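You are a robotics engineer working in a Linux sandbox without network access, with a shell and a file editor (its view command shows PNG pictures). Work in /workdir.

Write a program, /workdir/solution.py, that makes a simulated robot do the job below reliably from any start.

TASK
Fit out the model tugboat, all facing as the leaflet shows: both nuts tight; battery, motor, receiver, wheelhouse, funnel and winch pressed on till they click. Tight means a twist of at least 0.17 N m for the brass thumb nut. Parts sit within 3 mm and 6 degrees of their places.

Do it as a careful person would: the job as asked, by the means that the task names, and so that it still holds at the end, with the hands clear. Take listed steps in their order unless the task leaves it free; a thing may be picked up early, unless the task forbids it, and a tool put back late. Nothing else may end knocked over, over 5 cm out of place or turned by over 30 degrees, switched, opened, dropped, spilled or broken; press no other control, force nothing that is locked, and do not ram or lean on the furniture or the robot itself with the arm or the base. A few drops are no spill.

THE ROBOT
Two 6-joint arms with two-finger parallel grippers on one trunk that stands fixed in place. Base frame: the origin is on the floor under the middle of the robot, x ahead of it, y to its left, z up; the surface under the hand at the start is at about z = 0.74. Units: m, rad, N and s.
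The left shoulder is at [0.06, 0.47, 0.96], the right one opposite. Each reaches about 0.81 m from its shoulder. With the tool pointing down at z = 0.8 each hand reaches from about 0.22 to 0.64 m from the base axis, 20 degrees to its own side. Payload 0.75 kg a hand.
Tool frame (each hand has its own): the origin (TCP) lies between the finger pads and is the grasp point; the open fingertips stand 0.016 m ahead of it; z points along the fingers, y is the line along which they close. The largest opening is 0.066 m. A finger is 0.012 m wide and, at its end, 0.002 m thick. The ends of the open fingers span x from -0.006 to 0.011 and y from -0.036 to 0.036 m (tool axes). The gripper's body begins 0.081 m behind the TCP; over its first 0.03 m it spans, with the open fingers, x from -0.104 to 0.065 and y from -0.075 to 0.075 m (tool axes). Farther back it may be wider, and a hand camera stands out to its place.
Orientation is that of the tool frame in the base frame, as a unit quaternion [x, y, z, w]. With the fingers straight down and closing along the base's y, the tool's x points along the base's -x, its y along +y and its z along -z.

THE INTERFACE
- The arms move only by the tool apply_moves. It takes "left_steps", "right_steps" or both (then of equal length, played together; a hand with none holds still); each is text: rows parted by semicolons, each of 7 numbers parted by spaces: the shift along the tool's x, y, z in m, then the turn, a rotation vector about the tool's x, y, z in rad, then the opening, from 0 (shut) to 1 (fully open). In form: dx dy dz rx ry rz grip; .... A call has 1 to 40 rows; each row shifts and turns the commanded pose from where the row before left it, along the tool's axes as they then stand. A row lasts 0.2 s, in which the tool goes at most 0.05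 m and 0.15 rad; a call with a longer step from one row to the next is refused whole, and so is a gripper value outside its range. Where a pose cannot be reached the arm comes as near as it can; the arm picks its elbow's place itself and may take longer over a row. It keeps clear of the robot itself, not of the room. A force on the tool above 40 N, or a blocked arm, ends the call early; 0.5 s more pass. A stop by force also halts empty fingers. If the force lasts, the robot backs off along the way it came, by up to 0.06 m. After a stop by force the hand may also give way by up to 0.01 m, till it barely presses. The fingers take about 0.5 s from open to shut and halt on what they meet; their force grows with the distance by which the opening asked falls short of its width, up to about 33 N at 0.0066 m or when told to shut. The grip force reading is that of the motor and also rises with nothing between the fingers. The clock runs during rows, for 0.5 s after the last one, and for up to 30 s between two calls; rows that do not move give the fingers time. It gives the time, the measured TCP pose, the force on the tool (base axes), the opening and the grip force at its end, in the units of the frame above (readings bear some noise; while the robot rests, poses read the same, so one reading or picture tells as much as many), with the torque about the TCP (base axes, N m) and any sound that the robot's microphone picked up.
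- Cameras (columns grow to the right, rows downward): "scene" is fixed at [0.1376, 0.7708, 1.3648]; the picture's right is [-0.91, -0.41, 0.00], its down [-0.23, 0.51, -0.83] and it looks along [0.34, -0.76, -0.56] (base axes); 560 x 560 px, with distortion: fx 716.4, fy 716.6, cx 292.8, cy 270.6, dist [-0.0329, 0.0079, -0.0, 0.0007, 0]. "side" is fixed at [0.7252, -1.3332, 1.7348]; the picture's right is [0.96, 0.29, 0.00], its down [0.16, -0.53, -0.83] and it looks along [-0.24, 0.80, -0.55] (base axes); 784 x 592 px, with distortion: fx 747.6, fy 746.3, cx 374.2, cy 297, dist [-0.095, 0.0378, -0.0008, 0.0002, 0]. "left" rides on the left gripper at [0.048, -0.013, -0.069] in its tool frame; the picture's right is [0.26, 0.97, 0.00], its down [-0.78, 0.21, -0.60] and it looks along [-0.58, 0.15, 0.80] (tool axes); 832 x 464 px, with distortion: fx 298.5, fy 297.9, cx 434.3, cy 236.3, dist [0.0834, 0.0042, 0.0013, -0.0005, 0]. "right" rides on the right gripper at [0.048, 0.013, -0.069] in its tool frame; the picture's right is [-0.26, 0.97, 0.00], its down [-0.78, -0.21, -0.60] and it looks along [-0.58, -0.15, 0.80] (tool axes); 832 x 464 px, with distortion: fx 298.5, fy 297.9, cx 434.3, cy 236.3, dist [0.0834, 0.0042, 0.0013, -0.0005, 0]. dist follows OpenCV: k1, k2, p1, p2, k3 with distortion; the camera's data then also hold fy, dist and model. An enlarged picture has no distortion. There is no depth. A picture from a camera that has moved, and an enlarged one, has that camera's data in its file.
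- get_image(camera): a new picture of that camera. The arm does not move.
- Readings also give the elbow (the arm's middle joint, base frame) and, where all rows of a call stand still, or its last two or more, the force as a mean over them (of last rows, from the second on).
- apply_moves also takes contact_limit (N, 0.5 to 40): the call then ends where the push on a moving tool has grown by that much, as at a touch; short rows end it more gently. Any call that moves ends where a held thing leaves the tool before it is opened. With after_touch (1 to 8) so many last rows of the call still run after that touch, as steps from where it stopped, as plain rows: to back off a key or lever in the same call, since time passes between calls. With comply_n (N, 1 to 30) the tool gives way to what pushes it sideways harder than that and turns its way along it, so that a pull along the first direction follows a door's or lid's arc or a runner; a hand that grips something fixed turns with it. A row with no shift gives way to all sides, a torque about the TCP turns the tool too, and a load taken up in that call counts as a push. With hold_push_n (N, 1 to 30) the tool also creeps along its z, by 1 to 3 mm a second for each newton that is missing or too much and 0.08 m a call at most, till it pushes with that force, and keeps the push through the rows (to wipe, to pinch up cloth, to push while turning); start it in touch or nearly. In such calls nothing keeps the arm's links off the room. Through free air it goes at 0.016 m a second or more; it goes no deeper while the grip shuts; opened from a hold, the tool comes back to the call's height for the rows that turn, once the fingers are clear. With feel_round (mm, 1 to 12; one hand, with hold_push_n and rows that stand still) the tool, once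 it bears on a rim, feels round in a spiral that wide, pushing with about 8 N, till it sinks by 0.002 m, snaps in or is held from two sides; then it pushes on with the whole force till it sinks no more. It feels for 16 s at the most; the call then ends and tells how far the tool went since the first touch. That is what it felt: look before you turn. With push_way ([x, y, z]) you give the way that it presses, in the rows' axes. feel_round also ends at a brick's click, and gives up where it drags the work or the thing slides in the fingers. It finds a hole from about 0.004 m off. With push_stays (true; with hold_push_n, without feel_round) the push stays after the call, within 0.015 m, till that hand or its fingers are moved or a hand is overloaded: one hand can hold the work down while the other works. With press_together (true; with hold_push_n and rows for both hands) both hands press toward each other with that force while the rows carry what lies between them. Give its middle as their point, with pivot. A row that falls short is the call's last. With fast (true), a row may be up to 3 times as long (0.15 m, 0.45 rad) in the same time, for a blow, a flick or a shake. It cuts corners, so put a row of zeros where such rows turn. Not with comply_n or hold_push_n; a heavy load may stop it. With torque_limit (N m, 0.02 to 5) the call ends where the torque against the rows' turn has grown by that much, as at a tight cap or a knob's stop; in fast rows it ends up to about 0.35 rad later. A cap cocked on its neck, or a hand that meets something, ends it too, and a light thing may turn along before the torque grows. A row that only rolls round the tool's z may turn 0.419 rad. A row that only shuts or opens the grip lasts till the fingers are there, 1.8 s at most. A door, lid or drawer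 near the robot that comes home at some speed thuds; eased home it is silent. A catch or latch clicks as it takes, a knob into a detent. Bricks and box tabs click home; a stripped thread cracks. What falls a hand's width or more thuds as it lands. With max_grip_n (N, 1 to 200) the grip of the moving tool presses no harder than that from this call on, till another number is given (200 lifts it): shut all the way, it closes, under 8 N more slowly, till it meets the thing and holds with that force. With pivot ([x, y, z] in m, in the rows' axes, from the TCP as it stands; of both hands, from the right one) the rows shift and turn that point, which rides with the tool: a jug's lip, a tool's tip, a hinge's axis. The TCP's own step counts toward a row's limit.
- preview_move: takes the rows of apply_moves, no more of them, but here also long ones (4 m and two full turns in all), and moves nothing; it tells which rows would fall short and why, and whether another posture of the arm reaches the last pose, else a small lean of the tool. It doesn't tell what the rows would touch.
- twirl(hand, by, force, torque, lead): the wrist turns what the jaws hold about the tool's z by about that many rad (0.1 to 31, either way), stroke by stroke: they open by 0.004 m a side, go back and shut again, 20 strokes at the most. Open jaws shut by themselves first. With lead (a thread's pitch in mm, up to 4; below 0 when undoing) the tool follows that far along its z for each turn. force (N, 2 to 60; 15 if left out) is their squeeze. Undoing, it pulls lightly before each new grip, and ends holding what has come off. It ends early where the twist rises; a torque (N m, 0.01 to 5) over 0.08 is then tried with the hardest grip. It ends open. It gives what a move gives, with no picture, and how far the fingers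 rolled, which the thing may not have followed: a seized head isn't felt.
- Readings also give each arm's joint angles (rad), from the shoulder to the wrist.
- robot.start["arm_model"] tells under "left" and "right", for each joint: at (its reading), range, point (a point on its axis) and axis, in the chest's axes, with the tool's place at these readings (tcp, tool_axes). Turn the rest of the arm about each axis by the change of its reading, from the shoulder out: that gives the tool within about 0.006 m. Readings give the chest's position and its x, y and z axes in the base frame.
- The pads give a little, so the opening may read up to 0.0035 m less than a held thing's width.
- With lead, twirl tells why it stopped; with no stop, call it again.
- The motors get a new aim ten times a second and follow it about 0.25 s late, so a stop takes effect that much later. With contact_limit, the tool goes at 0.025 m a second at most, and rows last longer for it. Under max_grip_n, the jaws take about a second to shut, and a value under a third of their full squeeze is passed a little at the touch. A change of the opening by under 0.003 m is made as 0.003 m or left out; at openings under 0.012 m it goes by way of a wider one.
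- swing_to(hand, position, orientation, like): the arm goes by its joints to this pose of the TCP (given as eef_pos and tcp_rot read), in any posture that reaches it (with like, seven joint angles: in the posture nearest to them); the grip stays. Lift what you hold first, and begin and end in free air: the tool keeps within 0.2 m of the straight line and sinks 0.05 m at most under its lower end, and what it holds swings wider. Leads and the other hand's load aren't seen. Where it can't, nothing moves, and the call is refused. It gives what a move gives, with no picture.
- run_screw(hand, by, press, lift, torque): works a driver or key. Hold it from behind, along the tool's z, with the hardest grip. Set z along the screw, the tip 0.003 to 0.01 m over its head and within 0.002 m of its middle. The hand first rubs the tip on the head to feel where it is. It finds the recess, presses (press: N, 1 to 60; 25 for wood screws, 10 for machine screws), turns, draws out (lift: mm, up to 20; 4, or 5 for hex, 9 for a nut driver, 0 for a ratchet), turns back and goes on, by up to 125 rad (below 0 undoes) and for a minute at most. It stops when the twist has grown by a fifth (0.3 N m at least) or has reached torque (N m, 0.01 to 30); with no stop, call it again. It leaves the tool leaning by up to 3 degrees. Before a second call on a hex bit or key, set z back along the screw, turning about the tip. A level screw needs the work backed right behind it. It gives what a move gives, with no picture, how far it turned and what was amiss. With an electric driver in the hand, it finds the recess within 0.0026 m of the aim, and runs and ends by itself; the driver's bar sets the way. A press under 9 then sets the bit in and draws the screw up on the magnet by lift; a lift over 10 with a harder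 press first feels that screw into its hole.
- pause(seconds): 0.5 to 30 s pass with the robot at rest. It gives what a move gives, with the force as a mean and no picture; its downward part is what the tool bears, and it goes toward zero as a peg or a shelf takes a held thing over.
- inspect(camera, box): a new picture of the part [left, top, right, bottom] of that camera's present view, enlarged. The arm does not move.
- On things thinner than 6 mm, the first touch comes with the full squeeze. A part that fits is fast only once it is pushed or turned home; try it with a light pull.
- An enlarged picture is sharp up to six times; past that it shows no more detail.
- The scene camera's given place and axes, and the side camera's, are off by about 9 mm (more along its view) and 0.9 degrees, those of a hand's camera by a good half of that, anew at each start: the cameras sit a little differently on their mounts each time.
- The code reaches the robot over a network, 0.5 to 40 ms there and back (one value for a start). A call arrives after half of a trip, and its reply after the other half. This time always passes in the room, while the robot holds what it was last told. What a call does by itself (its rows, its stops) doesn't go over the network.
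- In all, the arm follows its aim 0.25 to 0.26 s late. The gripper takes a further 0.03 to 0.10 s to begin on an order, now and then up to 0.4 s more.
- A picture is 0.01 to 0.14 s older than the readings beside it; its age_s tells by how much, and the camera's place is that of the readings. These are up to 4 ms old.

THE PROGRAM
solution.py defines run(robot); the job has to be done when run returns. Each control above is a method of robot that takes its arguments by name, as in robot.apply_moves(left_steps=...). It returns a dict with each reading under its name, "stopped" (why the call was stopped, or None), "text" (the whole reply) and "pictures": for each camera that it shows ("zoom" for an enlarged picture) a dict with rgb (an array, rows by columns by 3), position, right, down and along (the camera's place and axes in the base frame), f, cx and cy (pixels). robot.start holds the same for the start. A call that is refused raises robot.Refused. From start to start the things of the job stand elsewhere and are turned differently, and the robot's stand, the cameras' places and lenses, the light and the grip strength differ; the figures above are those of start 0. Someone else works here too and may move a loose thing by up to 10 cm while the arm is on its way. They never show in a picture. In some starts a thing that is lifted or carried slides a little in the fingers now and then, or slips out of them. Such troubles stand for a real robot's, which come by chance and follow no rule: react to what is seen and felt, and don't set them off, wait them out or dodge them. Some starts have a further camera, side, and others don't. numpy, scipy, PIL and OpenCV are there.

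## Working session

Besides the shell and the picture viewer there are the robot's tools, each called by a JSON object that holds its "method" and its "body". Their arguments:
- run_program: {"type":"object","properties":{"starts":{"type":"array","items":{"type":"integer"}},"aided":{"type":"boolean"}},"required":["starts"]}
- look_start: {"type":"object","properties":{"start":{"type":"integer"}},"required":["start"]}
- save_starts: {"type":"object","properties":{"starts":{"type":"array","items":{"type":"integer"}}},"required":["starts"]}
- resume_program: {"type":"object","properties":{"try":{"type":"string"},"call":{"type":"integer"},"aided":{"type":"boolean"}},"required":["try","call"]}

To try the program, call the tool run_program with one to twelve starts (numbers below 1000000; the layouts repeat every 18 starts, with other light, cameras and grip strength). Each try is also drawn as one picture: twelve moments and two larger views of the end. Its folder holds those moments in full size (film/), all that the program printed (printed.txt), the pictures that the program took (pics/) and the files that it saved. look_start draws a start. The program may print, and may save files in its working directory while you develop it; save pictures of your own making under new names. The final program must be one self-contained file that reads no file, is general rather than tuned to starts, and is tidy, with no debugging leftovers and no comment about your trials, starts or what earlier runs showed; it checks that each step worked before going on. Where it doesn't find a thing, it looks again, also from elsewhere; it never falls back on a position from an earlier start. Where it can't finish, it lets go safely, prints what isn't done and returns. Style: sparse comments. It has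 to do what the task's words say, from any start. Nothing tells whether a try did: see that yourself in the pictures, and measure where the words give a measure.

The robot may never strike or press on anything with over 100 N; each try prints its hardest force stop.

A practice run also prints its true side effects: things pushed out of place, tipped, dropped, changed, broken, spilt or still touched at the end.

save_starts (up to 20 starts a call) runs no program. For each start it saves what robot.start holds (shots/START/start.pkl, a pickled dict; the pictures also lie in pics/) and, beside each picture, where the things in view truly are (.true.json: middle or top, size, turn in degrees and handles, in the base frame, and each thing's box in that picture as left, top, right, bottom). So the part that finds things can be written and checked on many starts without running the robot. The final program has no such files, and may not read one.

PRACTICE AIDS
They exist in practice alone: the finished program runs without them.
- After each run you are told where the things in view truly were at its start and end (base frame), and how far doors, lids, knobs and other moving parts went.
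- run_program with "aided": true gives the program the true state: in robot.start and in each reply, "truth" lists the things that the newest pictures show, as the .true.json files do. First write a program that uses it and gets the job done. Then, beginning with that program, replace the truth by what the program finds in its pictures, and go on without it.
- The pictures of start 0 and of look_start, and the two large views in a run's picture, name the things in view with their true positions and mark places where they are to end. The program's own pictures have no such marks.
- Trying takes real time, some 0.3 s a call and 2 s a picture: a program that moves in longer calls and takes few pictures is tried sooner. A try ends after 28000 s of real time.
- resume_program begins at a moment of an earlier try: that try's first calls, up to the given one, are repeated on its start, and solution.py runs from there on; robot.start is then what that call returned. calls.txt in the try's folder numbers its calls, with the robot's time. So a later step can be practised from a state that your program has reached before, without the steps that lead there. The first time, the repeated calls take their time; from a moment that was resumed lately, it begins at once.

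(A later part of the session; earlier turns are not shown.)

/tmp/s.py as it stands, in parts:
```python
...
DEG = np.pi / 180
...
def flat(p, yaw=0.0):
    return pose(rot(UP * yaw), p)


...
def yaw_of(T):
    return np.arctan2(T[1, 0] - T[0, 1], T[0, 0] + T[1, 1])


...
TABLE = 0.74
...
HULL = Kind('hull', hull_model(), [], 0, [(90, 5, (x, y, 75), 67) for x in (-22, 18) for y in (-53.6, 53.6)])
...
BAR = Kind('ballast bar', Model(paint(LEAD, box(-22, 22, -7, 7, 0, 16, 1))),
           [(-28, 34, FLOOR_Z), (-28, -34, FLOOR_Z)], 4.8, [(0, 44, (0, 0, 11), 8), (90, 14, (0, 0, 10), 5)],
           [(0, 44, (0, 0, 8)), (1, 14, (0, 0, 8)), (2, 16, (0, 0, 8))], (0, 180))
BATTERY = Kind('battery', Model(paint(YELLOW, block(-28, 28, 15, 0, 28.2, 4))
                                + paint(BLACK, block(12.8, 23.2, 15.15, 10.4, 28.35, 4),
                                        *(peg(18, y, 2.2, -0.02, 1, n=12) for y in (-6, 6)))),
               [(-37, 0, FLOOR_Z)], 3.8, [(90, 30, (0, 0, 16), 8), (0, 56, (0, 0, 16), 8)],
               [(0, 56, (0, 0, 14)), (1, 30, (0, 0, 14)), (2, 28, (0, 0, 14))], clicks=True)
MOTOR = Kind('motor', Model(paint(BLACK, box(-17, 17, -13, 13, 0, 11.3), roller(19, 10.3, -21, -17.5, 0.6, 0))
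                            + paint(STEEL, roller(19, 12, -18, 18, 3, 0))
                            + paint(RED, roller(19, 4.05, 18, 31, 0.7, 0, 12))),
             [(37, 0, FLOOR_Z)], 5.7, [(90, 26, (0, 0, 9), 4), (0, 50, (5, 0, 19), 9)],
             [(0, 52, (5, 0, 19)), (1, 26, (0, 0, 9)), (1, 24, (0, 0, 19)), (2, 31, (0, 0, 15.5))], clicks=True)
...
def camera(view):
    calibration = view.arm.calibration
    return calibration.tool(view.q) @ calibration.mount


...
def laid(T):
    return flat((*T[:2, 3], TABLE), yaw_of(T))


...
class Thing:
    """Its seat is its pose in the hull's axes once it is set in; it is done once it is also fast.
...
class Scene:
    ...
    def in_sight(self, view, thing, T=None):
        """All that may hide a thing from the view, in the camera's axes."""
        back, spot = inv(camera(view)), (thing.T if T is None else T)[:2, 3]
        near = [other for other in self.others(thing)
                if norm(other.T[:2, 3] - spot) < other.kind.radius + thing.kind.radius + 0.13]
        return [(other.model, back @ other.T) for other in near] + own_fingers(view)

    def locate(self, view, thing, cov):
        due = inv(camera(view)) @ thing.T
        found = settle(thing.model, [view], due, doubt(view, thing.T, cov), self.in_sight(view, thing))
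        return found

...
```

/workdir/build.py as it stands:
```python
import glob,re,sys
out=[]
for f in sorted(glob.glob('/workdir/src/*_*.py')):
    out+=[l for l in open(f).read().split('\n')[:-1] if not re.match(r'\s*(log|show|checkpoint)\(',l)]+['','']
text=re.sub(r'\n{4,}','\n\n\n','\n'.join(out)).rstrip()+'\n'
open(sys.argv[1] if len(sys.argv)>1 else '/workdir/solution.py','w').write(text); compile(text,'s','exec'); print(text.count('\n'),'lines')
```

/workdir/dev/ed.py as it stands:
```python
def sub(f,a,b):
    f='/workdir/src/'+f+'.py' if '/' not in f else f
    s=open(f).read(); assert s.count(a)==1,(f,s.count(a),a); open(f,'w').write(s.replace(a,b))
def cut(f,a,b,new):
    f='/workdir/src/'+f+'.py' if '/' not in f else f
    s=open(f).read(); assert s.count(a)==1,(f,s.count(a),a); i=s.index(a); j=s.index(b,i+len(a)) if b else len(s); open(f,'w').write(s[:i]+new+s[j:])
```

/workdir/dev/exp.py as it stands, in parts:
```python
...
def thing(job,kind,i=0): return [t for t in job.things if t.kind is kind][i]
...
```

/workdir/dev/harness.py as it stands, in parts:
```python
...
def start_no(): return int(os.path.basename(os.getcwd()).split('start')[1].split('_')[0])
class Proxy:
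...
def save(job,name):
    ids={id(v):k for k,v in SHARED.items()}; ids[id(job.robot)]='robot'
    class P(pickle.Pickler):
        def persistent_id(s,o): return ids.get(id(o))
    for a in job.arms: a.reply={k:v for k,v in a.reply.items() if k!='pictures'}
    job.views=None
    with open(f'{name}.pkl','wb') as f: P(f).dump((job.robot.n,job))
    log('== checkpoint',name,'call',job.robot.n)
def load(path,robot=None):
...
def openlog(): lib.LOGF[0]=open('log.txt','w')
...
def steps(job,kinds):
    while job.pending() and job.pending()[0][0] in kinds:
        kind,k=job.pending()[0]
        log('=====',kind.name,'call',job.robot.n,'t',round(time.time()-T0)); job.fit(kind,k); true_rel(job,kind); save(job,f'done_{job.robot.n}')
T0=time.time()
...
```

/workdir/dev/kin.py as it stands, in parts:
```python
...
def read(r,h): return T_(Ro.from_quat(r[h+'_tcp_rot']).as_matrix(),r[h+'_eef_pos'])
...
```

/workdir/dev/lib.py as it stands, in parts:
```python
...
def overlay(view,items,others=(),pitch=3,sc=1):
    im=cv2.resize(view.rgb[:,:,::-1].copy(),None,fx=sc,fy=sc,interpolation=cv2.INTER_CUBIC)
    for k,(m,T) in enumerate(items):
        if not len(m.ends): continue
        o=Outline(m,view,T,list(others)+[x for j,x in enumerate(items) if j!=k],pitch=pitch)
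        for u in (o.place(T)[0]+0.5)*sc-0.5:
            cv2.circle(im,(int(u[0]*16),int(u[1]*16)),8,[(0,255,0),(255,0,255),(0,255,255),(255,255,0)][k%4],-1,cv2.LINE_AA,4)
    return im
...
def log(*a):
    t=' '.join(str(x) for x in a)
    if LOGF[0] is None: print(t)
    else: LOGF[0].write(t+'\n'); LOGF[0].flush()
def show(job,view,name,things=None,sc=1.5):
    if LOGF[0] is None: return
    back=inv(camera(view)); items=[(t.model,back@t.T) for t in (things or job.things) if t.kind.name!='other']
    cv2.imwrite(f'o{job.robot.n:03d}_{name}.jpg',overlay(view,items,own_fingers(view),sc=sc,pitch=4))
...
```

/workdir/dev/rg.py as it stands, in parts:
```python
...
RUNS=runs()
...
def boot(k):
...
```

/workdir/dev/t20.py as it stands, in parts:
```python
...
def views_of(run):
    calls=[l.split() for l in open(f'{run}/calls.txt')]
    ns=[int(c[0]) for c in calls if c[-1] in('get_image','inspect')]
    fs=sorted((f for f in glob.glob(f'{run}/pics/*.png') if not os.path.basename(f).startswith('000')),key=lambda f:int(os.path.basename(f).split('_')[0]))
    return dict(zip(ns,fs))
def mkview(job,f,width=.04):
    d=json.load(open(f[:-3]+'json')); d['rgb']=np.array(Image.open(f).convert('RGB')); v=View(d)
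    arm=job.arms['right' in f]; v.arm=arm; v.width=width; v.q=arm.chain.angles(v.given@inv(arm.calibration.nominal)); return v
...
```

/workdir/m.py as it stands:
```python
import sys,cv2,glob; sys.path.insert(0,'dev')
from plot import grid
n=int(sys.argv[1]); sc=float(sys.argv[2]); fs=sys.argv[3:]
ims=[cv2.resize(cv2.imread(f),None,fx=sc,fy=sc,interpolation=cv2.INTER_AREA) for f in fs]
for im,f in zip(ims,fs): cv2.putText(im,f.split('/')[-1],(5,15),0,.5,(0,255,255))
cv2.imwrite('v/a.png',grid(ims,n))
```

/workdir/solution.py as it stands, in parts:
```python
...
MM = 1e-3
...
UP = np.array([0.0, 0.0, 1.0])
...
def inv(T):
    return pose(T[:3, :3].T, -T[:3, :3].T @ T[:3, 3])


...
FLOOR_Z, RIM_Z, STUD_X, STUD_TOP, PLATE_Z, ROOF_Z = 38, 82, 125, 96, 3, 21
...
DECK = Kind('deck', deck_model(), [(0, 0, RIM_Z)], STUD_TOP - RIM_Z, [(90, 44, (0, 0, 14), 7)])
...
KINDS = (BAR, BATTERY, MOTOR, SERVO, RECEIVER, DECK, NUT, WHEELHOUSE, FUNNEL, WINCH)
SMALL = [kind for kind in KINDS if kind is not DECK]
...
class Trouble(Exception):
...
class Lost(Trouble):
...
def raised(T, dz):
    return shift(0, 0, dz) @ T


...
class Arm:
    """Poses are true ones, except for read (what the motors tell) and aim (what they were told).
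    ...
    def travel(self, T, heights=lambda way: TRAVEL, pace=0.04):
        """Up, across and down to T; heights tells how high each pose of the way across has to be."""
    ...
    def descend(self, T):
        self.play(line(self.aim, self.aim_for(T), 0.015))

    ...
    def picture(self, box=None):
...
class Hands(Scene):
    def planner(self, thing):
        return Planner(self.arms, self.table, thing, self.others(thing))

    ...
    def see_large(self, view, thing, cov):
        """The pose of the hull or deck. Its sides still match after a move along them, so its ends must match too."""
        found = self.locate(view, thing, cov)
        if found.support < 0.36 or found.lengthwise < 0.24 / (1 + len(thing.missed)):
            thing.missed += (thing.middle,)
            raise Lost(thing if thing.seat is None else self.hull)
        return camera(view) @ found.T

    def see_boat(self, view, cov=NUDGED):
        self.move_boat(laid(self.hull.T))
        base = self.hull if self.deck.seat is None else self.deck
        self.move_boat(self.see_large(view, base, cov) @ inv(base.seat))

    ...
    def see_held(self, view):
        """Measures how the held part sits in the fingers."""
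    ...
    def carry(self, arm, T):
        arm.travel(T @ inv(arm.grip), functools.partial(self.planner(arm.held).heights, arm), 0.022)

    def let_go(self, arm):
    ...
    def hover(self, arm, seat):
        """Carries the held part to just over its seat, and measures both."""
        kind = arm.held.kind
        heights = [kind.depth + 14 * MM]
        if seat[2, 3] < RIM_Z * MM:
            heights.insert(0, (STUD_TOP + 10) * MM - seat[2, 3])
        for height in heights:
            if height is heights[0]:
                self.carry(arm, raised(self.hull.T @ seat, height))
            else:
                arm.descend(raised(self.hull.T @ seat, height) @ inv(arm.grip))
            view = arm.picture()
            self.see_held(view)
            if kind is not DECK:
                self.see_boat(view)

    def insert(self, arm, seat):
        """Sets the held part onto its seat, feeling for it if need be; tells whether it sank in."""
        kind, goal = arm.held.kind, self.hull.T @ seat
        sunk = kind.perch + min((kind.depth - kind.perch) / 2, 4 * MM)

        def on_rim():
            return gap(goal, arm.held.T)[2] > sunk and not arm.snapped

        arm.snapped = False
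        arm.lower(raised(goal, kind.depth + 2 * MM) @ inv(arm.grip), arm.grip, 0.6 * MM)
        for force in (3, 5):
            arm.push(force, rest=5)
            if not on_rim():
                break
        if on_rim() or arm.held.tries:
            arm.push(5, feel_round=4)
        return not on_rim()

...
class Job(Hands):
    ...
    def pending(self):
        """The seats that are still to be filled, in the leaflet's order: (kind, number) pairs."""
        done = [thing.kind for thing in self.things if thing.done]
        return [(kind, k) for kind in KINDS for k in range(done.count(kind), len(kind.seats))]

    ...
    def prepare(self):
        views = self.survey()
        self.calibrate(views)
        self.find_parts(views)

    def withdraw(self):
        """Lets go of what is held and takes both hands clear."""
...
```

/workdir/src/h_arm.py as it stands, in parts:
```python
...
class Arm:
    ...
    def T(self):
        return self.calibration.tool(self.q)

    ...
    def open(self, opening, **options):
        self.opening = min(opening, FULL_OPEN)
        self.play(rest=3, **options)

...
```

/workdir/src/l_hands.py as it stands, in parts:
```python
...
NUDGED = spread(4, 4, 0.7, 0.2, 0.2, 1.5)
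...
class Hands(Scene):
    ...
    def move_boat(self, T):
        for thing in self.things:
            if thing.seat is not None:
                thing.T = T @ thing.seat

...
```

View /workdir/v/a.png

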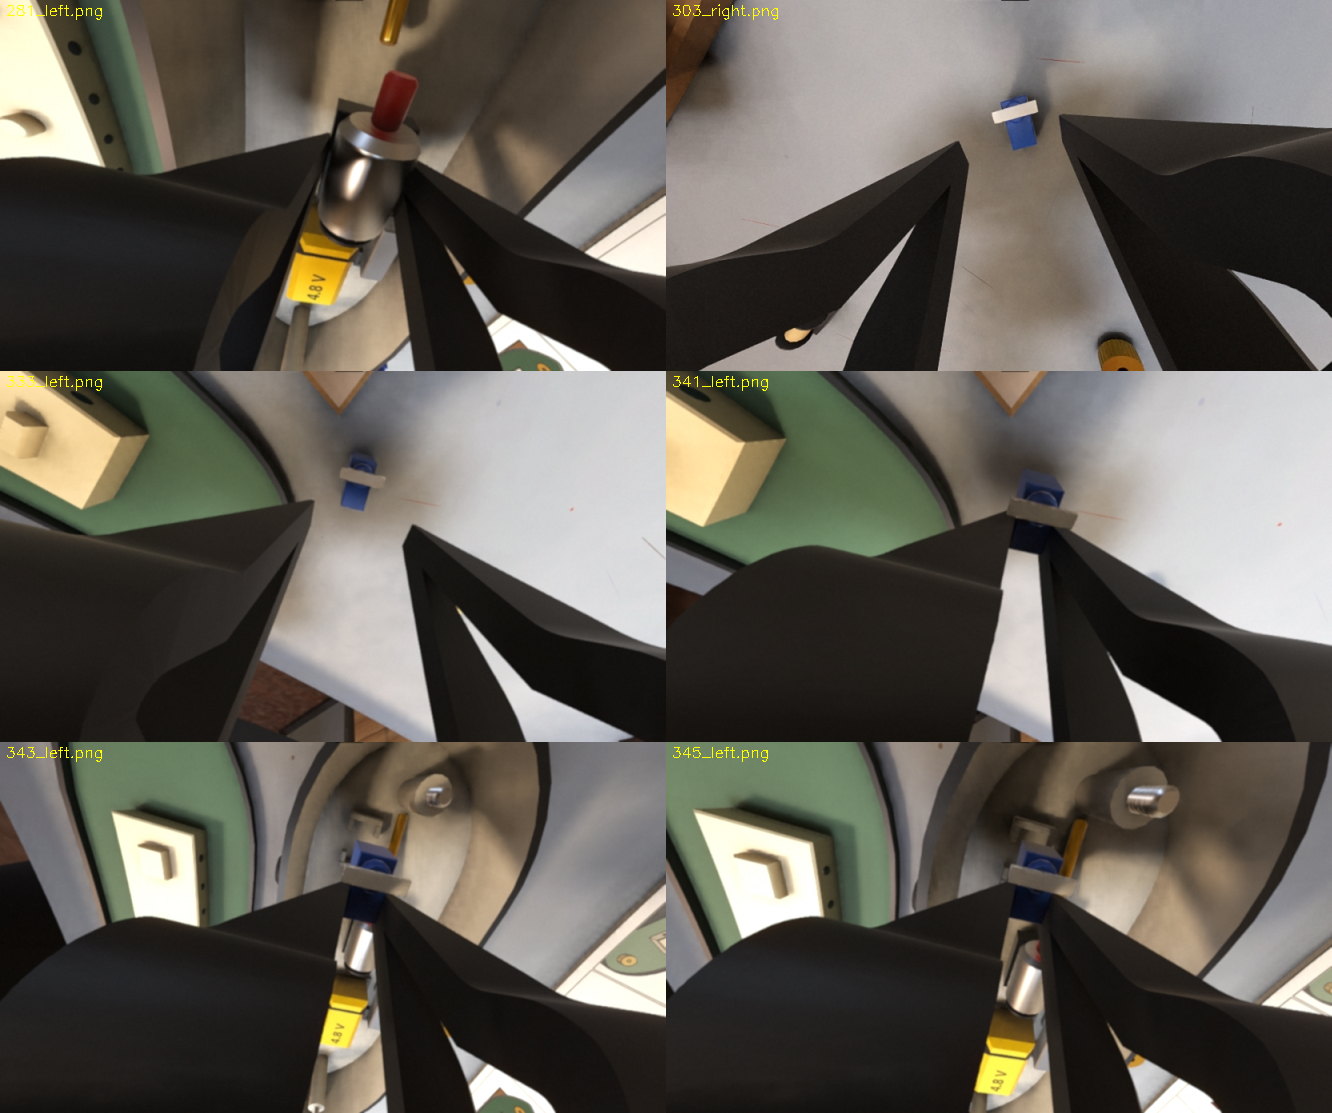

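```bash
cd /workdir/dev; cat rg.py; cat lib.py; ls; cat ../src/b_model.py | sed -n 235,339p
```

```text
from t20 import *
import contextlib
class Dummy:
    class Refused(Exception): pass
    n=0
    def __init__(s,k): s.start=pickle.load(open(f'/workdir/shots/{k}/start.pkl','rb'))
    def swing_to(s,**k): raise s.Refused()
def runs():
    best={}
    for r in sorted(glob.glob('/workdir/runs/0[1-9]*_start*')):
        n,k=os.path.basename(r).split('_start'); 
        if int(n)>=18 and open(r+'/calls.txt').read().count('get_image')>=20 and os.path.exists(f'/workdir/shots/{k}/start.pkl') and int(n) not in (21,22,23,25,26,27,28,29,30,31,32,33,34,36,37,39,40,47): best[int(k)]=r
    return best
RUNS=runs()
def pics(k):
    V=views_of(RUNS[k]); return [V[n] for n in sorted(V)]
def boot(k):
    f=f'/workdir/v/rg/{k}.pkl'; P=pics(k)
    if not os.path.exists(f):
        robot=Dummy(k); job=Job(robot); views=[mkview(job,p,.066) for p in P[:20]]; job.calibrate(views); dump(f[:-4],job,job)
    job=load(f); job.robot=types.SimpleNamespace(n=0)
    views=[mkview(job,p,.066) for p in P[:20]]
    extra=[mkview(job,p,.066) for p in P[20:28] if 'zoom' not in p]
    extra=list(itertools.takewhile(lambda v:abs(v.arm.chain.tool(v.q)[2,3]-TRAVEL)<.015,extra))
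    job.unseen=[]
    def look_at(spot,earlier=(),enlarged=False):
        c=[v for v in extra if not any(v is e for e in earlier) and worth(v,spot[None],job.things[:2])[1][0]>.8]
        if not c: job.unseen.append(spot); c=[copy.copy(max(views,key=lambda v:worth(v,spot[None],job.things[:2])[1][0]))]
        v=c[0]; job.outlook_count=len(list(job.outlooks(spot,earlier))); assert job.outlook_count or print("no outlook",spot) or 1; find_ground(v,job.others()); return v
    job.look_at=look_at
    return job,views
import types
def truth(job,k):
    L=truth_things(k); H=[t for t in L if t.kind is HULL]
    if k%18!=k:
        out={}
        for f in glob.glob(f'/workdir/shots/{k}/pics/*.true.json'):
            for t in json.load(open(f))['things']: out[t['name'],tuple(t['centre'])]=t
    off=shift(*(job.hull.T[:3,3]-H[0].T[:3,3]))
    for t in L: t.T=off@t.T
    return L,off
def check(job,k):
    L,off=truth(job,k); bad=[]
    for t in job.things[2:]:
        c=[u for u in L if u.kind is t.kind]
        d=min([norm((u.T-t.T)[:2,3]) for u in c],default=9); 
        if t.lost: bad.append(f'{t.kind.name} LOST')
        elif d>.012: bad.append(f'{t.kind.name} at {np.round(t.T[:2,3],2)}'+(' (no truth)' if len(c)<len(t.kind.seats) else ' WRONG'))
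    return bad,norm(off[:2,3])
if __name__=='__main__':
    ks=[int(a) for a in sys.argv[1:]] if sys.argv[1] not in('a','b') else sorted(RUNS)['ab'.index(sys.argv[1])::2]
    for k in ks:
        out=[]; lib.log=lambda *a:out.append(a); t0=time.time()
        job,views=boot(k); job.find_parts(views); bad,off=check(job,k)
        print(k,f'L{k%18}','%.0fs'%(time.time()-t0),'off %.0f'%(off*1e3),'doubts',sum(o[0]=='doubt' for o in out),'unseen',len(job.unseen),[o[1] for o in out if o[0]=='found'][0][:130],bad or '',flush=True)
import os; os.environ.setdefault("OPENBLAS_NUM_THREADS","1")
import glob,pickle,sys,time
for _f in sorted(glob.glob('/workdir/src/[a-y]*_*.py')): exec(compile(open(_f).read(),_f,'exec'),globals())
from plot import panel,grid
def overlay(view,items,others=(),pitch=3,sc=1):
    im=cv2.resize(view.rgb[:,:,::-1].copy(),None,fx=sc,fy=sc,interpolation=cv2.INTER_CUBIC)
    for k,(m,T) in enumerate(items):
        if not len(m.ends): continue
        o=Outline(m,view,T,list(others)+[x for j,x in enumerate(items) if j!=k],pitch=pitch)
        for u in (o.place(T)[0]+0.5)*sc-0.5:
            cv2.circle(im,(int(u[0]*16),int(u[1]*16)),8,[(0,255,0),(255,0,255),(0,255,255),(255,255,0)][k%4],-1,cv2.LINE_AA,4)
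    return im
def lab(im,t):
    cv2.putText(im,str(t),(5,15),0,0.5,(0,0,0),3); cv2.putText(im,str(t),(5,15),0,0.5,(0,255,255)); return im
def fm(d): return np.round(np.asarray(d)/[MM,MM,MM,DEG,DEG,DEG],2)
np.set_printoptions(suppress=True,linewidth=200)
def readT(r,h): return pose(Rotation.from_quat(r[h+'_tcp_rot']).as_matrix(),r[h+'_eef_pos'])
def param_fit(build,p0,shots,sig=None,reaches=(6,4,3,3,2,2),cov=None,fixed=(),quiet=False):
    """shots: dicts with views, T (model in camera), optional args, prior, cov, others."""
    p=dict(p0); keys=[k for k in p if k not in fixed]; sig=sig or {}
    def pts(p,a):
        b=build(p,*a); return np.vstack([*(x for x,_ in b[0]),*b[1]])*MM
    for it,reach in enumerate(reaches):
        cache={}; data=[]
        for si,s in enumerate(shots):
            for v,a in zip(s['views'],s.get('args',[()]*99)):
                if a not in cache:
                    V=pts(p,a); cache[a]=Model(*build(p,*a)),np.stack([(pts({**p,k:p[k]+0.01},a)-V)/0.01 for k in keys],-1)
                m,dV=cache[a]
                o=Outline(m,v,s['T'],s.get('others',()),pitch=5)
                if len(o.P)<4: continue
                uv,n=o.place(s['T']); g=o.slopes(s['T'],uv,n)
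                e=m.ends[o.edge]; dP=dV[e[:,1]]*(1-o.t)[:,None,None]+dV[e[:,0]]*o.t[:,None,None]
                data.append((si,np.c_[np.einsum('na,nak->nk',g,dP),g,np.cross(o.P,g)],*o.measure(uv,n,reach)))
        K=len(keys); N=K+6*len(shots); d=np.zeros(N)
        for sg in np.geomspace(reach*.7,max(reach*.25,.8),5):
            A=np.zeros((N,N)); b=np.zeros(N); sup=[]
            for si,J,of,st in data:
                ix=np.r_[:K,K+6*si:K+6*si+6]; r,w=associate(of,st,J@d[ix],sg); sup.append(w.mean()); shots[si]['support']=w.mean(); w=w/(8*sg*sg)
                A[np.ix_(ix,ix)]+=(J.T*w)@J; b[ix]+=(J.T*w)@r
            for i,k in enumerate(keys):
                A[i,i]+=1/sig.get(k,1.5)**2; b[i]-=(p[k]+d[i]-p0[k])/sig.get(k,1.5)**2
            for si,s in enumerate(shots):
                ix=np.r_[K+6*si:K+6*si+6]; S=np.linalg.inv(s.get('cov',cov if cov is not None else spread(10,10,10,3,3,3))); A[np.ix_(ix,ix)]+=S
                b[ix]-=S@(d[ix]+(gap(s['prior'],s['T']) if 'prior' in s else 0))
            d+=np.linalg.solve(A,b)
        for i,k in enumerate(keys): p[k]+=d[i]
        for si,s in enumerate(shots): s['T']=nudge(s['T'],d[K+6*si:K+6*si+6])
    sd=np.sqrt(np.diag(np.linalg.inv(A)))
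    if not quiet: print('support %.3f'%np.mean(sup),', '.join('%s=%.2f'%(k,p[k])+('(%.1f)'%sd[i] if sd[i]>.25 else '') for i,k in enumerate(keys)))
    return p
LOGF=[None]
def log(*a):
    t=' '.join(str(x) for x in a)
    if LOGF[0] is None: print(t)
    else: LOGF[0].write(t+'\n'); LOGF[0].flush()
def show(job,view,name,things=None,sc=1.5):
    if LOGF[0] is None: return
    back=inv(camera(view)); items=[(t.model,back@t.T) for t in (things or job.things) if t.kind.name!='other']
    cv2.imwrite(f'o{job.robot.n:03d}_{name}.jpg',overlay(view,items,own_fingers(view),sc=sc,pitch=4))
CHECK=[lambda *a:None]
def checkpoint(*a): CHECK[0](*a)
__pycache__
cap.py
d1.py
d10.py
d11.py
d12.py
d2.py
d3.py
d4.py
d5.py
d6.py
d7.py
d8.py
d9.py
deckfit.py
drops.py
e1.py
ed.py
exp.py
f1.py
f2.py
f3.py
f4.py
fingerfit.py
full.py
harness.py
hf2.py
hullfit.py
kfit.py
kin.py
lay.py
lib.py
partfit.py
plot.py
r1.py
ra.py
rb.py
rc.py
rd.py
rg.py
rq.py
rs.py
rv.py
s1.py
sfm.py
t1.py
t10.py
t2.py
t20.py
t21.py
t22.py
t23.py
t24.py
t25.py
t3.py
t4.py
t5.py
t6.py
t7.py
t8.py
t9.py
    def keep(self, which):
        self.edge, self.t, self.P = self.edge[which], self.t[which], self.P[which]
        self.along, self.step = self.along[which], self.step[which]

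    def place(self, T):
        uv = self.view.project(apply(T, self.P))
        d = self.view.project(apply(T, self.P + self.along * 1e-4)) - uv
        d /= norm(d)[:, None] + 1e-12
        return uv, d[:, ::-1] * [1, -1]

    def slopes(self, T, uv, normal):
        """Pixels that each point moves across its edge for a shift along the model's axes."""
        steps = self.view.project(apply(T, self.P[:, None] + np.eye(3) * 1e-5)) - uv[:, None]
        return np.einsum('nak,nk->na', steps, normal) / 1e-5

    def measure(self, uv, normal, reach):
        """Offsets and strengths of the edges found across each point."""
        step = max(1.0, reach / 12)
        s = np.arange(-np.ceil(reach / step) - 2, np.ceil(reach / step) + 3) * step
        tangent = normal[:, ::-1] * [1, -1]
        grid = (uv[:, None, None] + s[:, None, None] * normal[:, None, None]
                + np.array([-2.0, 0, 2.0])[:, None] * tangent[:, None, None])
        profile = sample(self.view.blurred(0.8 if step < 1.5 else 1.6), grid).mean(2)
        change = profile[:, 2:] - profile[:, :-2]
        g = norm(change) * self.view.inside(grid[:, 1:-1, 1], 1)
        due = norm(self.step)[:, None]
        agree = np.einsum('nsc,nc->ns', change, self.step) / (norm(change) * due + 1e-9)
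        trust = 1 - np.minimum(due / 0.35, 0.95) * np.clip(0.6 - agree, 0, 1)
        left, mid, right = g[:, :-2], g[:, 1:-1], g[:, 2:]
        peak = (mid > left) & (mid >= right)
        offset = s[2:-2] + step * np.where(peak, (left - right) / (2 * (left + right - 2 * mid) - 1e-9), 0)
        return offset, peak * trust[:, 1:-1] * mid ** 2 / (mid ** 2 + 0.09 ** 2)


def associate(offset, strength, moved, sigma):
    """Residual and weight of each point, from the likeliest of its edges."""
    r = offset - moved[:, None]
    likely = strength / (1 + (r / sigma) ** 2) ** 2
    best = likely.argmax(1)[:, None]
    return np.take_along_axis(r, best, 1)[:, 0], np.take_along_axis(likely, best, 1)[:, 0]


class Fit:
    """Support is the share of the model's edges that the picture bears out; lengthwise counts those across its x."""

    def __init__(self, T, info, support=0.0, count=0, lengthwise=0.0):
        self.T, self.info, self.support, self.count, self.lengthwise = T, info, support, count, lengthwise


def fit(model, views, T, cov, others=(), reaches=(12, 6, 3), prior=None):
    """Settles a model on the edges in views taken from one place."""
    prior = T if prior is None else prior
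    stiffness = np.linalg.inv(cov)
    for reach in reaches:
        J, offset, strength = [], [], []
        for view in views:
            line = Outline(model, view, T, others)
            if len(line.P) < 4:
                continue
            uv, normal = line.place(T)
            g = line.slopes(T, uv, normal)
            J.append(np.c_[g, np.cross(line.P, g)])
            o, s = line.measure(uv, normal, reach)
            offset.append(o)
            strength.append(s)
        if not J:
            return Fit(T, np.zeros((6, 6)))
        J, offset, strength = np.vstack(J), np.vstack(offset), np.vstack(strength)
        d, away = np.zeros(6), gap(prior, T)
        for sigma in np.geomspace(reach * 0.7, max(reach * 0.25, 0.9), 8):
            r, w = associate(offset, strength, J @ d, sigma)
            scale = 1 / (8 * max(sigma, 1.0) ** 2)
            info = scale * (J.T * w) @ J
            d += np.linalg.solve(info + stiffness, scale * (J.T * w) @ r - stiffness @ (away + d))
        T = nudge(T, d)
    borne, across = associate(offset, strength, J @ d, 2.0)[1], (J[:, 0] / norm(J[:, :2])) ** 4 + 1e-6
    return Fit(T, info, borne.mean(), len(J), np.average(borne, weights=across))


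def slide(model, view, T, radius, others=(), turns=(0,), scales=(1,), sigma=2.5, keep=3):
    """The best places for a model's outline as the camera swivels and rolls: (score, pose) pairs."""
    line = Outline(model, view, T, others, pitch=7.0, border=-radius / 2)
    if len(line.P) < 6:
        return []
    line.keep(np.unique(np.linspace(0, len(line.P) - 1, 260).astype(int)))
    middle = apply(T, line.P).mean(0)
    sight = middle / norm(middle)
    step = max(1, int(sigma))
    ticks = np.arange(-(int(radius) // step), int(radius) // step + 1) * step
    pad = int(2 * radius) + 40
    field = cv2.copyMakeBorder(view.field(sigma), pad, pad, pad, pad, cv2.BORDER_CONSTANT)
    found = []
    for turn, scale in itertools.product(turns, scales):
        S = pose(rot(sight * turn), middle * (scale - 1)) @ T
        uv, n = line.place(S)
        doubled = np.c_[n[:, 0] ** 2 - n[:, 1] ** 2, 2 * n[:, 0] * n[:, 1]].astype(np.float32)
        corner = np.clip(np.round(uv).astype(int) + pad + ticks[0], 0, view.size + 2 * pad - 2 * ticks[-1] - 1)
        span = 2 * ticks[-1] + 1
        score = sum(field[v:v + span:step, u:u + span:step] @ w for (u, v), w in zip(corner, doubled)) / len(uv)
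        peaks = np.argwhere(score >= cv2.dilate(score, np.ones((5, 5))))
        for i, j in peaks[np.argsort(-score[tuple(peaks.T)])[:keep]]:
            aim = view.rays(view.project(middle) + [ticks[j], ticks[i]])[0]
            found.append((score[i, j], pose(rot(np.cross(sight, aim / norm(aim)))) @ S))
    return sorted(found, key=lambda f: -f[0])[:keep]
```

{"method": "save_starts", "body": {"starts": [132]}}

```text
shots/132: start.pkl, pics/000_scene.true.json, pics/000_right.true.json, pics/000_left.true.json, pics/000_side.true.json
```

```bash
cd /workdir/dev; cat t20.py | head -40; cat > r2.py <<'E'
from rg import *
k=132; job,views=boot(k)
V=views_of(RUNS[k])
P=[a for a in job.arms][0]
job.hull.T=flat((0.433,0.178,TABLE),92*DEG)
def seated(kind,i):
    t=Thing(kind,job.hull.T@kind.seats[i]); t.seat=kind.seats[i]; t.done=True; job.things.append(t); return t
seated(BAR,0);seated(BAR,1);seated(BATTERY,0)
for n,w in((279,.025),(281,.025),(343,.0112),(345,.0112)):
    if n==343: seated(MOTOR,0)
    v=mkview(job,V[n],w)
    f=job.locate(v,job.hull,NUDGED*(4 if n==279 else 1)); T=camera(v)@f.T
    print(n,np.round(T[:3,3],4),yaw_of(T)/DEG)
    cv2.imwrite(f'../v/h{n}.png',overlay(v,[(HULL.model,f.T)],job.in_sight(v,job.hull)))
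    job.move_boat(laid(T))
E
python3 r2.py; cd ..; python3 m.py 2 0.8 v/h279.png v/h281.png v/h343.png v/h345.png
```

```text
from harness import *
from PIL import Image
def views_of(run):
    calls=[l.split() for l in open(f'{run}/calls.txt')]
    ns=[int(c[0]) for c in calls if c[-1] in('get_image','inspect')]
    fs=sorted((f for f in glob.glob(f'{run}/pics/*.png') if not os.path.basename(f).startswith('000')),key=lambda f:int(os.path.basename(f).split('_')[0]))
    return dict(zip(ns,fs))
def mkview(job,f,width=.04):
    d=json.load(open(f[:-3]+'json')); d['rgb']=np.array(Image.open(f).convert('RGB')); v=View(d)
    arm=job.arms['right' in f]; v.arm=arm; v.width=width; v.q=arm.chain.angles(v.given@inv(arm.calibration.nominal)); return v
if __name__=='__main__':
  lib.LOGF[0]=open('/dev/null','w'); rng=np.random.default_rng(0); R=[]
  for run in sorted(glob.glob('/workdir/runs/043_start*')):
    V=views_of(run)
    for f in sorted(glob.glob(run+'/done_*.pkl')):
        n=int(f.split('_')[-1][:-4]); job=load(f); k=max(c for c in V if c<=n)
        if 'zoom' in V[k]: continue
        v=mkview(job,V[k]); base=job.hull if job.deck.seat is None else job.deck
        T0=job.hull.T.copy(); g=job.locate(v,base,NUDGED); s=f'{run[-7:]} {n:4d} {base.kind.name} {g.support:.2f}/{g.lengthwise:.2f} |'; R.append((base is job.hull,0,g.support,g.lengthwise))
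        for d in (-.07,-.04,.04,.07):
            job.move_boat(T0@shift(d,rng.normal()*.004,0)); h=job.locate(v,base,NUDGED); e=norm(gap(g.T,h.T)[:3])
            s+=f' {h.support:.2f}/{h.lengthwise:.2f}'+('*' if e<.003 else ' '); R.append((base is job.hull,1+(e<.003),h.support,h.lengthwise))
        print(s,flush=True)
  R=np.array(R); np.save('/tmp/R.npy',R)Traceback (most recent call last):
  File "/workdir/dev/r2.py", line 11, in <module>
    v=mkview(job,V[n],w)
                 ~^^^
KeyError: 279
[ WARN:0@0.011] global loadsave.cpp:275 findDecoder imread_('v/h279.png'): can't open/read file: check file path/integrity
Traceback (most recent call last):
  File "/workdir/m.py", line 4, in <module>
    ims=[cv2.resize(cv2.imread(f),None,fx=sc,fy=sc,interpolation=cv2.INTER_AREA) for f in fs]
         ~~~~~~~~~~^^^^^^^^^^^^^^^^^^^^^^^^^^^^^^^^^^^^^^^^^^^^^^^^^^^^^^^^^^^^^
cv2.error: OpenCV(4.12.0) /io/opencv/modules/imgproc/src/resize.cpp:4208: error: (-215:Assertion failed) !ssize.empty() in function 'resize'
```

```bash
cd /workdir/dev; sed -i "s#mkview(job,V\[n\],w)#mkview(job,f'{RUNS[k]}/pics/{n}_left.png',w)#" r2.py; python3 r2.py; cd ..; python3 m.py 2 0.8 v/h279.png v/h281.png v/h343.png v/h345.png
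```

```text
locate hull 0.51 0.27 520 [  8.9  -13.86   0.34  -0.06  -0.5   -1.7 ]
279 [0.4465 0.1874 0.7403] 90.29850113318673
locate hull 0.44 0.19 408 [ 1.2   0.22  0.46  0.01 -0.15 -0.13]
281 [0.4463 0.1886 0.7405] 90.16858818838877
locate hull 0.51 0.32 437 [-0.42 -0.09  0.5  -0.16 -0.21 -0.02]
343 [0.4464 0.1881 0.7405] 90.15255899865411
locate hull 0.37 0.19 492 [ 0.22  0.17  0.46 -0.13 -0.12 -0.01]
345 [0.4462 0.1884 0.7405] 90.14093268489826
```

View /workdir/v/a.png

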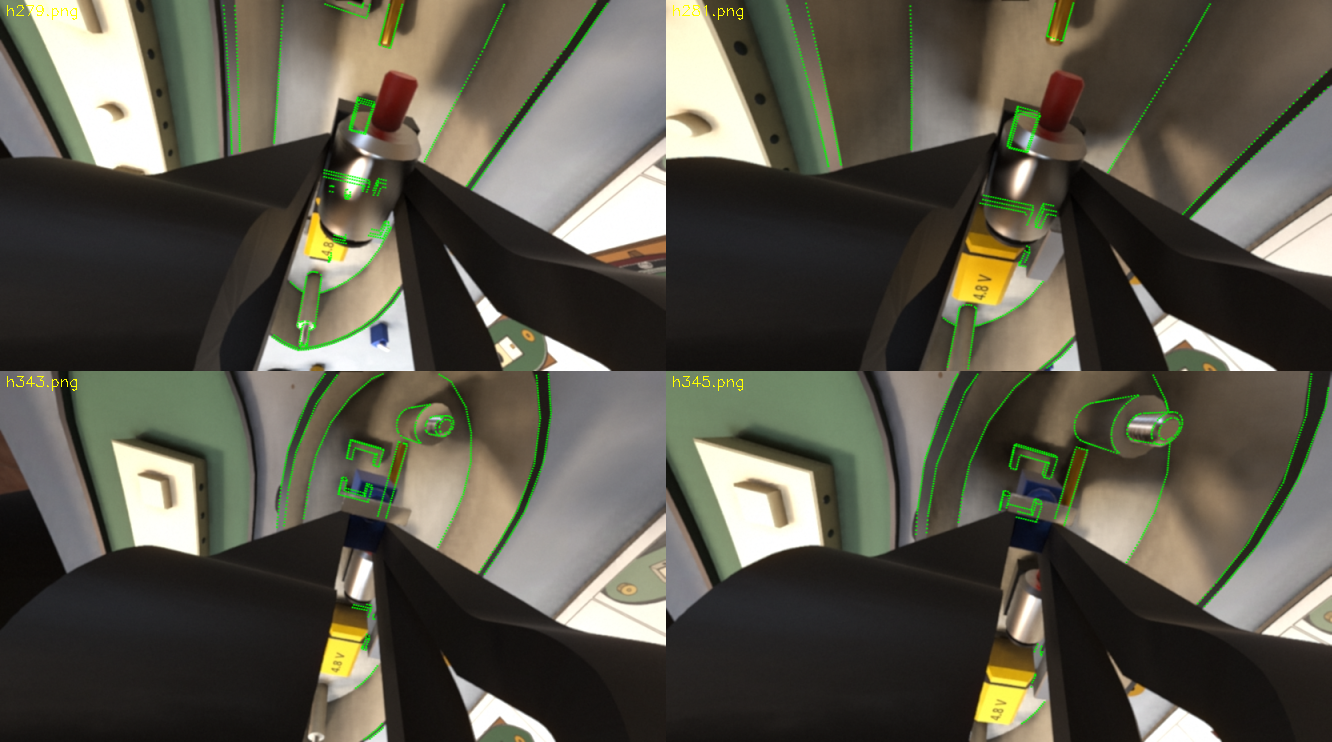

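```bash
cd /workdir; for r in runs/045_* runs/052_*; do python3 - $r <<'E'
import sys,re,numpy as np
L=open(sys.argv[1]+'/log.txt').read().split('\n')
s=sys.argv[1][5:]
for k in('hull','deck'):
    A=np.array([[float(x) for x in l.split()[2:5]] for l in L if l.startswith('locate '+k)])
    s+=f' | {k} n={len(A)} sup {np.sort(A[:,0])[:3]} med {np.median(A[:,0]):.2f} len {np.sort(A[:,1])[:3]} med {np.median(A[:,1]):.2f}'
print(s,[l[:30] for l in L if l.startswith('again')])
E
done; python3 -c "
import numpy as np
R=np.load('/tmp/R.npy')
for h in(1,0):
  for c in(0,1):
    A=R[(R[:,0]==h)&(R[:,1]==c)]; print(h,c,len(A),np.percentile(A[:,2],[0,5,25,50,75,95,100]).round(2),np.percentile(A[:,3],[0,5,25,50,75,95,100]).round(2))
"
```

```text
045_start54 | hull n=20 sup [0.5 0.6 0.6] med 0.68 len [0.43 0.56 0.56] med 0.62 | deck n=28 sup [0.57 0.73 0.75] med 0.82 len [0.52 0.54 0.56] med 0.66 []
045_start55 | hull n=21 sup [0.58 0.58 0.6 ] med 0.68 len [0.57 0.58 0.59] med 0.67 | deck n=30 sup [0.56 0.69 0.71] med 0.86 len [0.3  0.51 0.57] med 0.70 []
045_start56 | hull n=19 sup [0.55 0.58 0.6 ] med 0.66 len [0.52 0.52 0.53] med 0.64 | deck n=29 sup [0.59 0.59 0.6 ] med 0.76 len [0.43 0.44 0.48] med 0.58 []
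045_start58 | hull n=18 sup [0.45 0.56 0.57] med 0.61 len [0.4  0.48 0.53] med 0.56 | deck n=29 sup [0.49 0.55 0.68] med 0.76 len [0.5  0.54 0.55] med 0.61 []
045_start59 | hull n=20 sup [0.57 0.6  0.62] med 0.69 len [0.49 0.49 0.55] med 0.64 | deck n=34 sup [0.67 0.69 0.7 ] med 0.86 len [0.22 0.38 0.54] med 0.72 []
045_start66 | hull n=18 sup [0.62 0.64 0.65] med 0.71 len [0.45 0.5  0.57] med 0.60 | deck n=29 sup [0.63 0.69 0.69] med 0.86 len [0.51 0.53 0.59] med 0.67 []
045_start67 | hull n=19 sup [0.48 0.56 0.63] med 0.71 len [0.39 0.44 0.52] med 0.65 | deck n=29 sup [0.52 0.6  0.73] med 0.85 len [0.55 0.55 0.56] med 0.64 []
045_start69 | hull n=19 sup [0.53 0.57 0.58] med 0.67 len [0.42 0.46 0.47] med 0.58 | deck n=28 sup [0.61 0.7  0.7 ] med 0.81 len [0.5  0.54 0.55] med 0.64 []
052_start100 | hull n=21 sup [0.6  0.64 0.65] med 0.71 len [0.55 0.58 0.6 ] med 0.65 | deck n=28 sup [0.66 0.69 0.7 ] med 0.84 len [0.57 0.58 0.58] med 0.66 []
052_start101 | hull n=19 sup [0.49 0.52 0.55] med 0.60 len [0.25 0.43 0.43] med 0.48 | deck n=29 sup [0.54 0.61 0.62] med 0.75 len [0.52 0.53 0.53] med 0.64 []
052_start114 | hull n=19 sup [0.42 0.55 0.57] med 0.65 len [0.26 0.36 0.39] med 0.61 | deck n=25 sup [0.62 0.62 0.65] med 0.78 len [0.45 0.54 0.55] med 0.59 []
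052_start124 | hull n=19 sup [0.52 0.54 0.54] med 0.64 len [0.38 0.46 0.51] med 0.61 | deck n=29 sup [0.61 0.61 0.67] med 0.84 len [0.55 0.55 0.56] med 0.70 []
052_start95 | hull n=19 sup [0.56 0.56 0.59] med 0.64 len [0.49 0.49 0.53] med 0.59 | deck n=30 sup [0.59 0.61 0.66] med 0.78 len [0.48 0.51 0.51] med 0.65 ['again 0.6763194298028545 0.752']
052_start97 | hull n=18 sup [0.51 0.57 0.59] med 0.64 len [0.38 0.41 0.43] med 0.57 | deck n=25 sup [0.65 0.65 0.66] med 0.74 len [0.5  0.53 0.54] med 0.62 []
052_start98 | hull n=18 sup [0.56 0.56 0.58] med 0.63 len [0.43 0.48 0.48] med 0.55 | deck n=26 sup [0.55 0.57 0.59] med 0.69 len [0.48 0.49 0.5 ] med 0.61 ['again 0.512541182314869 0.7192']
052_start99 | hull n=18 sup [0.55 0.6  0.6 ] med 0.63 len [0.4  0.49 0.53] med 0.59 | deck n=32 sup [0.51 0.53 0.53] med 0.70 len [0.56 0.56 0.56] med 0.73 []
1 0 48 [0.44 0.48 0.53 0.6  0.63 0.69 0.72] [0.27 0.3  0.43 0.56 0.62 0.66 0.67]
1 1 192 [0.07 0.11 0.15 0.2  0.28 0.45 0.56] [0.03 0.04 0.06 0.09 0.12 0.16 0.2 ]
0 0 45 [0.11 0.51 0.68 0.77 0.83 0.88 0.9 ] [0.07 0.31 0.55 0.61 0.74 0.85 0.88]
0 1 180 [0.02 0.12 0.23 0.33 0.55 0.78 0.82] [0.01 0.01 0.05 0.09 0.12 0.2  0.45]
```

```bash
cd /workdir/dev; cat > e1.py <<'E'
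from ed import *
cut('l_hands','''        """Carries the held part to just over its seat, and measures both."""''','''    def insert(''','''        """Carries the held part to just over its seat, and measures both. Seen from close by, the hull may be too dim."""
        kind, inside = arm.held.kind, seat[2, 3] < RIM_Z * MM
        close = kind.depth + 14 * MM
        self.carry(arm, raised(self.hull.T @ seat, (STUD_TOP + 10) * MM - seat[2, 3] if inside else close))
        view = arm.picture()
        self.see_held(view)
        if kind is not DECK:
            self.see_boat(view)
        if inside:
            arm.descend(raised(self.hull.T @ seat, close) @ inv(arm.grip))
            view = arm.picture()
            self.see_held(view)
            with contextlib.suppress(Lost):
                self.see_boat(view)
        show(self, view, 'hover', [arm.held, self.hull if self.deck.seat is None else self.deck])

''')
sub('l_hands','''"""Carries the held part to just over its seat, and measures both. Seen from close by, the hull may be too dim."""''','''"""Carries the held part to just over its seat, and measures both. From close by the hull may be too dim."""''')
sub('l_hands','''        arm.travel(T @ inv(arm.grip), functools.partial(self.planner(arm.held).heights, arm), 0.022)
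''','''        """Low over the things in between, or high where it is not sure what stands in the way."""
        if self.hull.lost or self.deck.lost or arm.knocks:
            arm.travel(T @ inv(arm.grip), pace=0.022)
        else:
            arm.travel(T @ inv(arm.grip), functools.partial(self.planner(arm.held).heights, arm), 0.022)
''')
sub('l_hands','''        found = self.locate(view, thing, cov)
        if found.support < 0.36 or found.lengthwise < 0.24 / (1 + len(thing.missed)):
''','''        found, strict = self.locate(view, thing, cov), 1 / (1 + len(thing.missed))
        if found.support < 0.24 + 0.12 * strict or found.lengthwise < 0.24 * strict:
''')
E
python3 e1.py; cat > chaos.py <<'E'
import sys; sys.path.insert(0,'/workdir/dev')
from harness import *
import resource
def run(robot):
    openlog(); job=Job(Proxy(robot)); rng=np.random.default_rng(start_no()); job.prepare(); save(job,'found')
    see_large,see_lying,lower=Job.see_large,Job.see_lying,Arm.lower
    def false_alarm(self,view,thing,cov):
        if rng.random()<.13:
            log('TROUBLE injected: large',thing.kind.name,[a.held.kind.name for a in self.arms if a.held])
            thing.missed+=(thing.middle,); raise Lost(thing if thing.seat is None else self.hull)
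        return see_large(self,view,thing,cov)
    def false_small(self,view,thing):
        if thing.kind in SMALL and thing.seat is None and rng.random()<.08:
            log('TROUBLE injected: small',thing.kind.name); thing.missed+=(thing.middle,); raise Lost(thing)
        return see_lying(self,view,thing)
    def false_knock(self,*a,**k):
        lower(self,*a,**k)
        if rng.random()<.05:
            log('TROUBLE injected: knock',self.held and self.held.kind.name); self.knocks+=1; self.jolted=True; self.aim,self.adrift=self.read,True
            raise Trouble('the hand met something on its way down')
    Job.see_large,Job.see_lying,Arm.lower=false_alarm,false_small,false_knock
    try: steps(job,KINDS)
    except Trouble as e: log('GAVE UP',e); print('GAVE UP',e)
    job.withdraw(); left=[k.name for k,_ in job.pending()]; log('undone',left,'t',round(time.time()-T0)); print('undone',left)
E
cd ..; python3 build.py sol_056.py; awk 'length>120' sol_056.py; cp dev/chaos.py solution.py
```

```text
2477 lines
```

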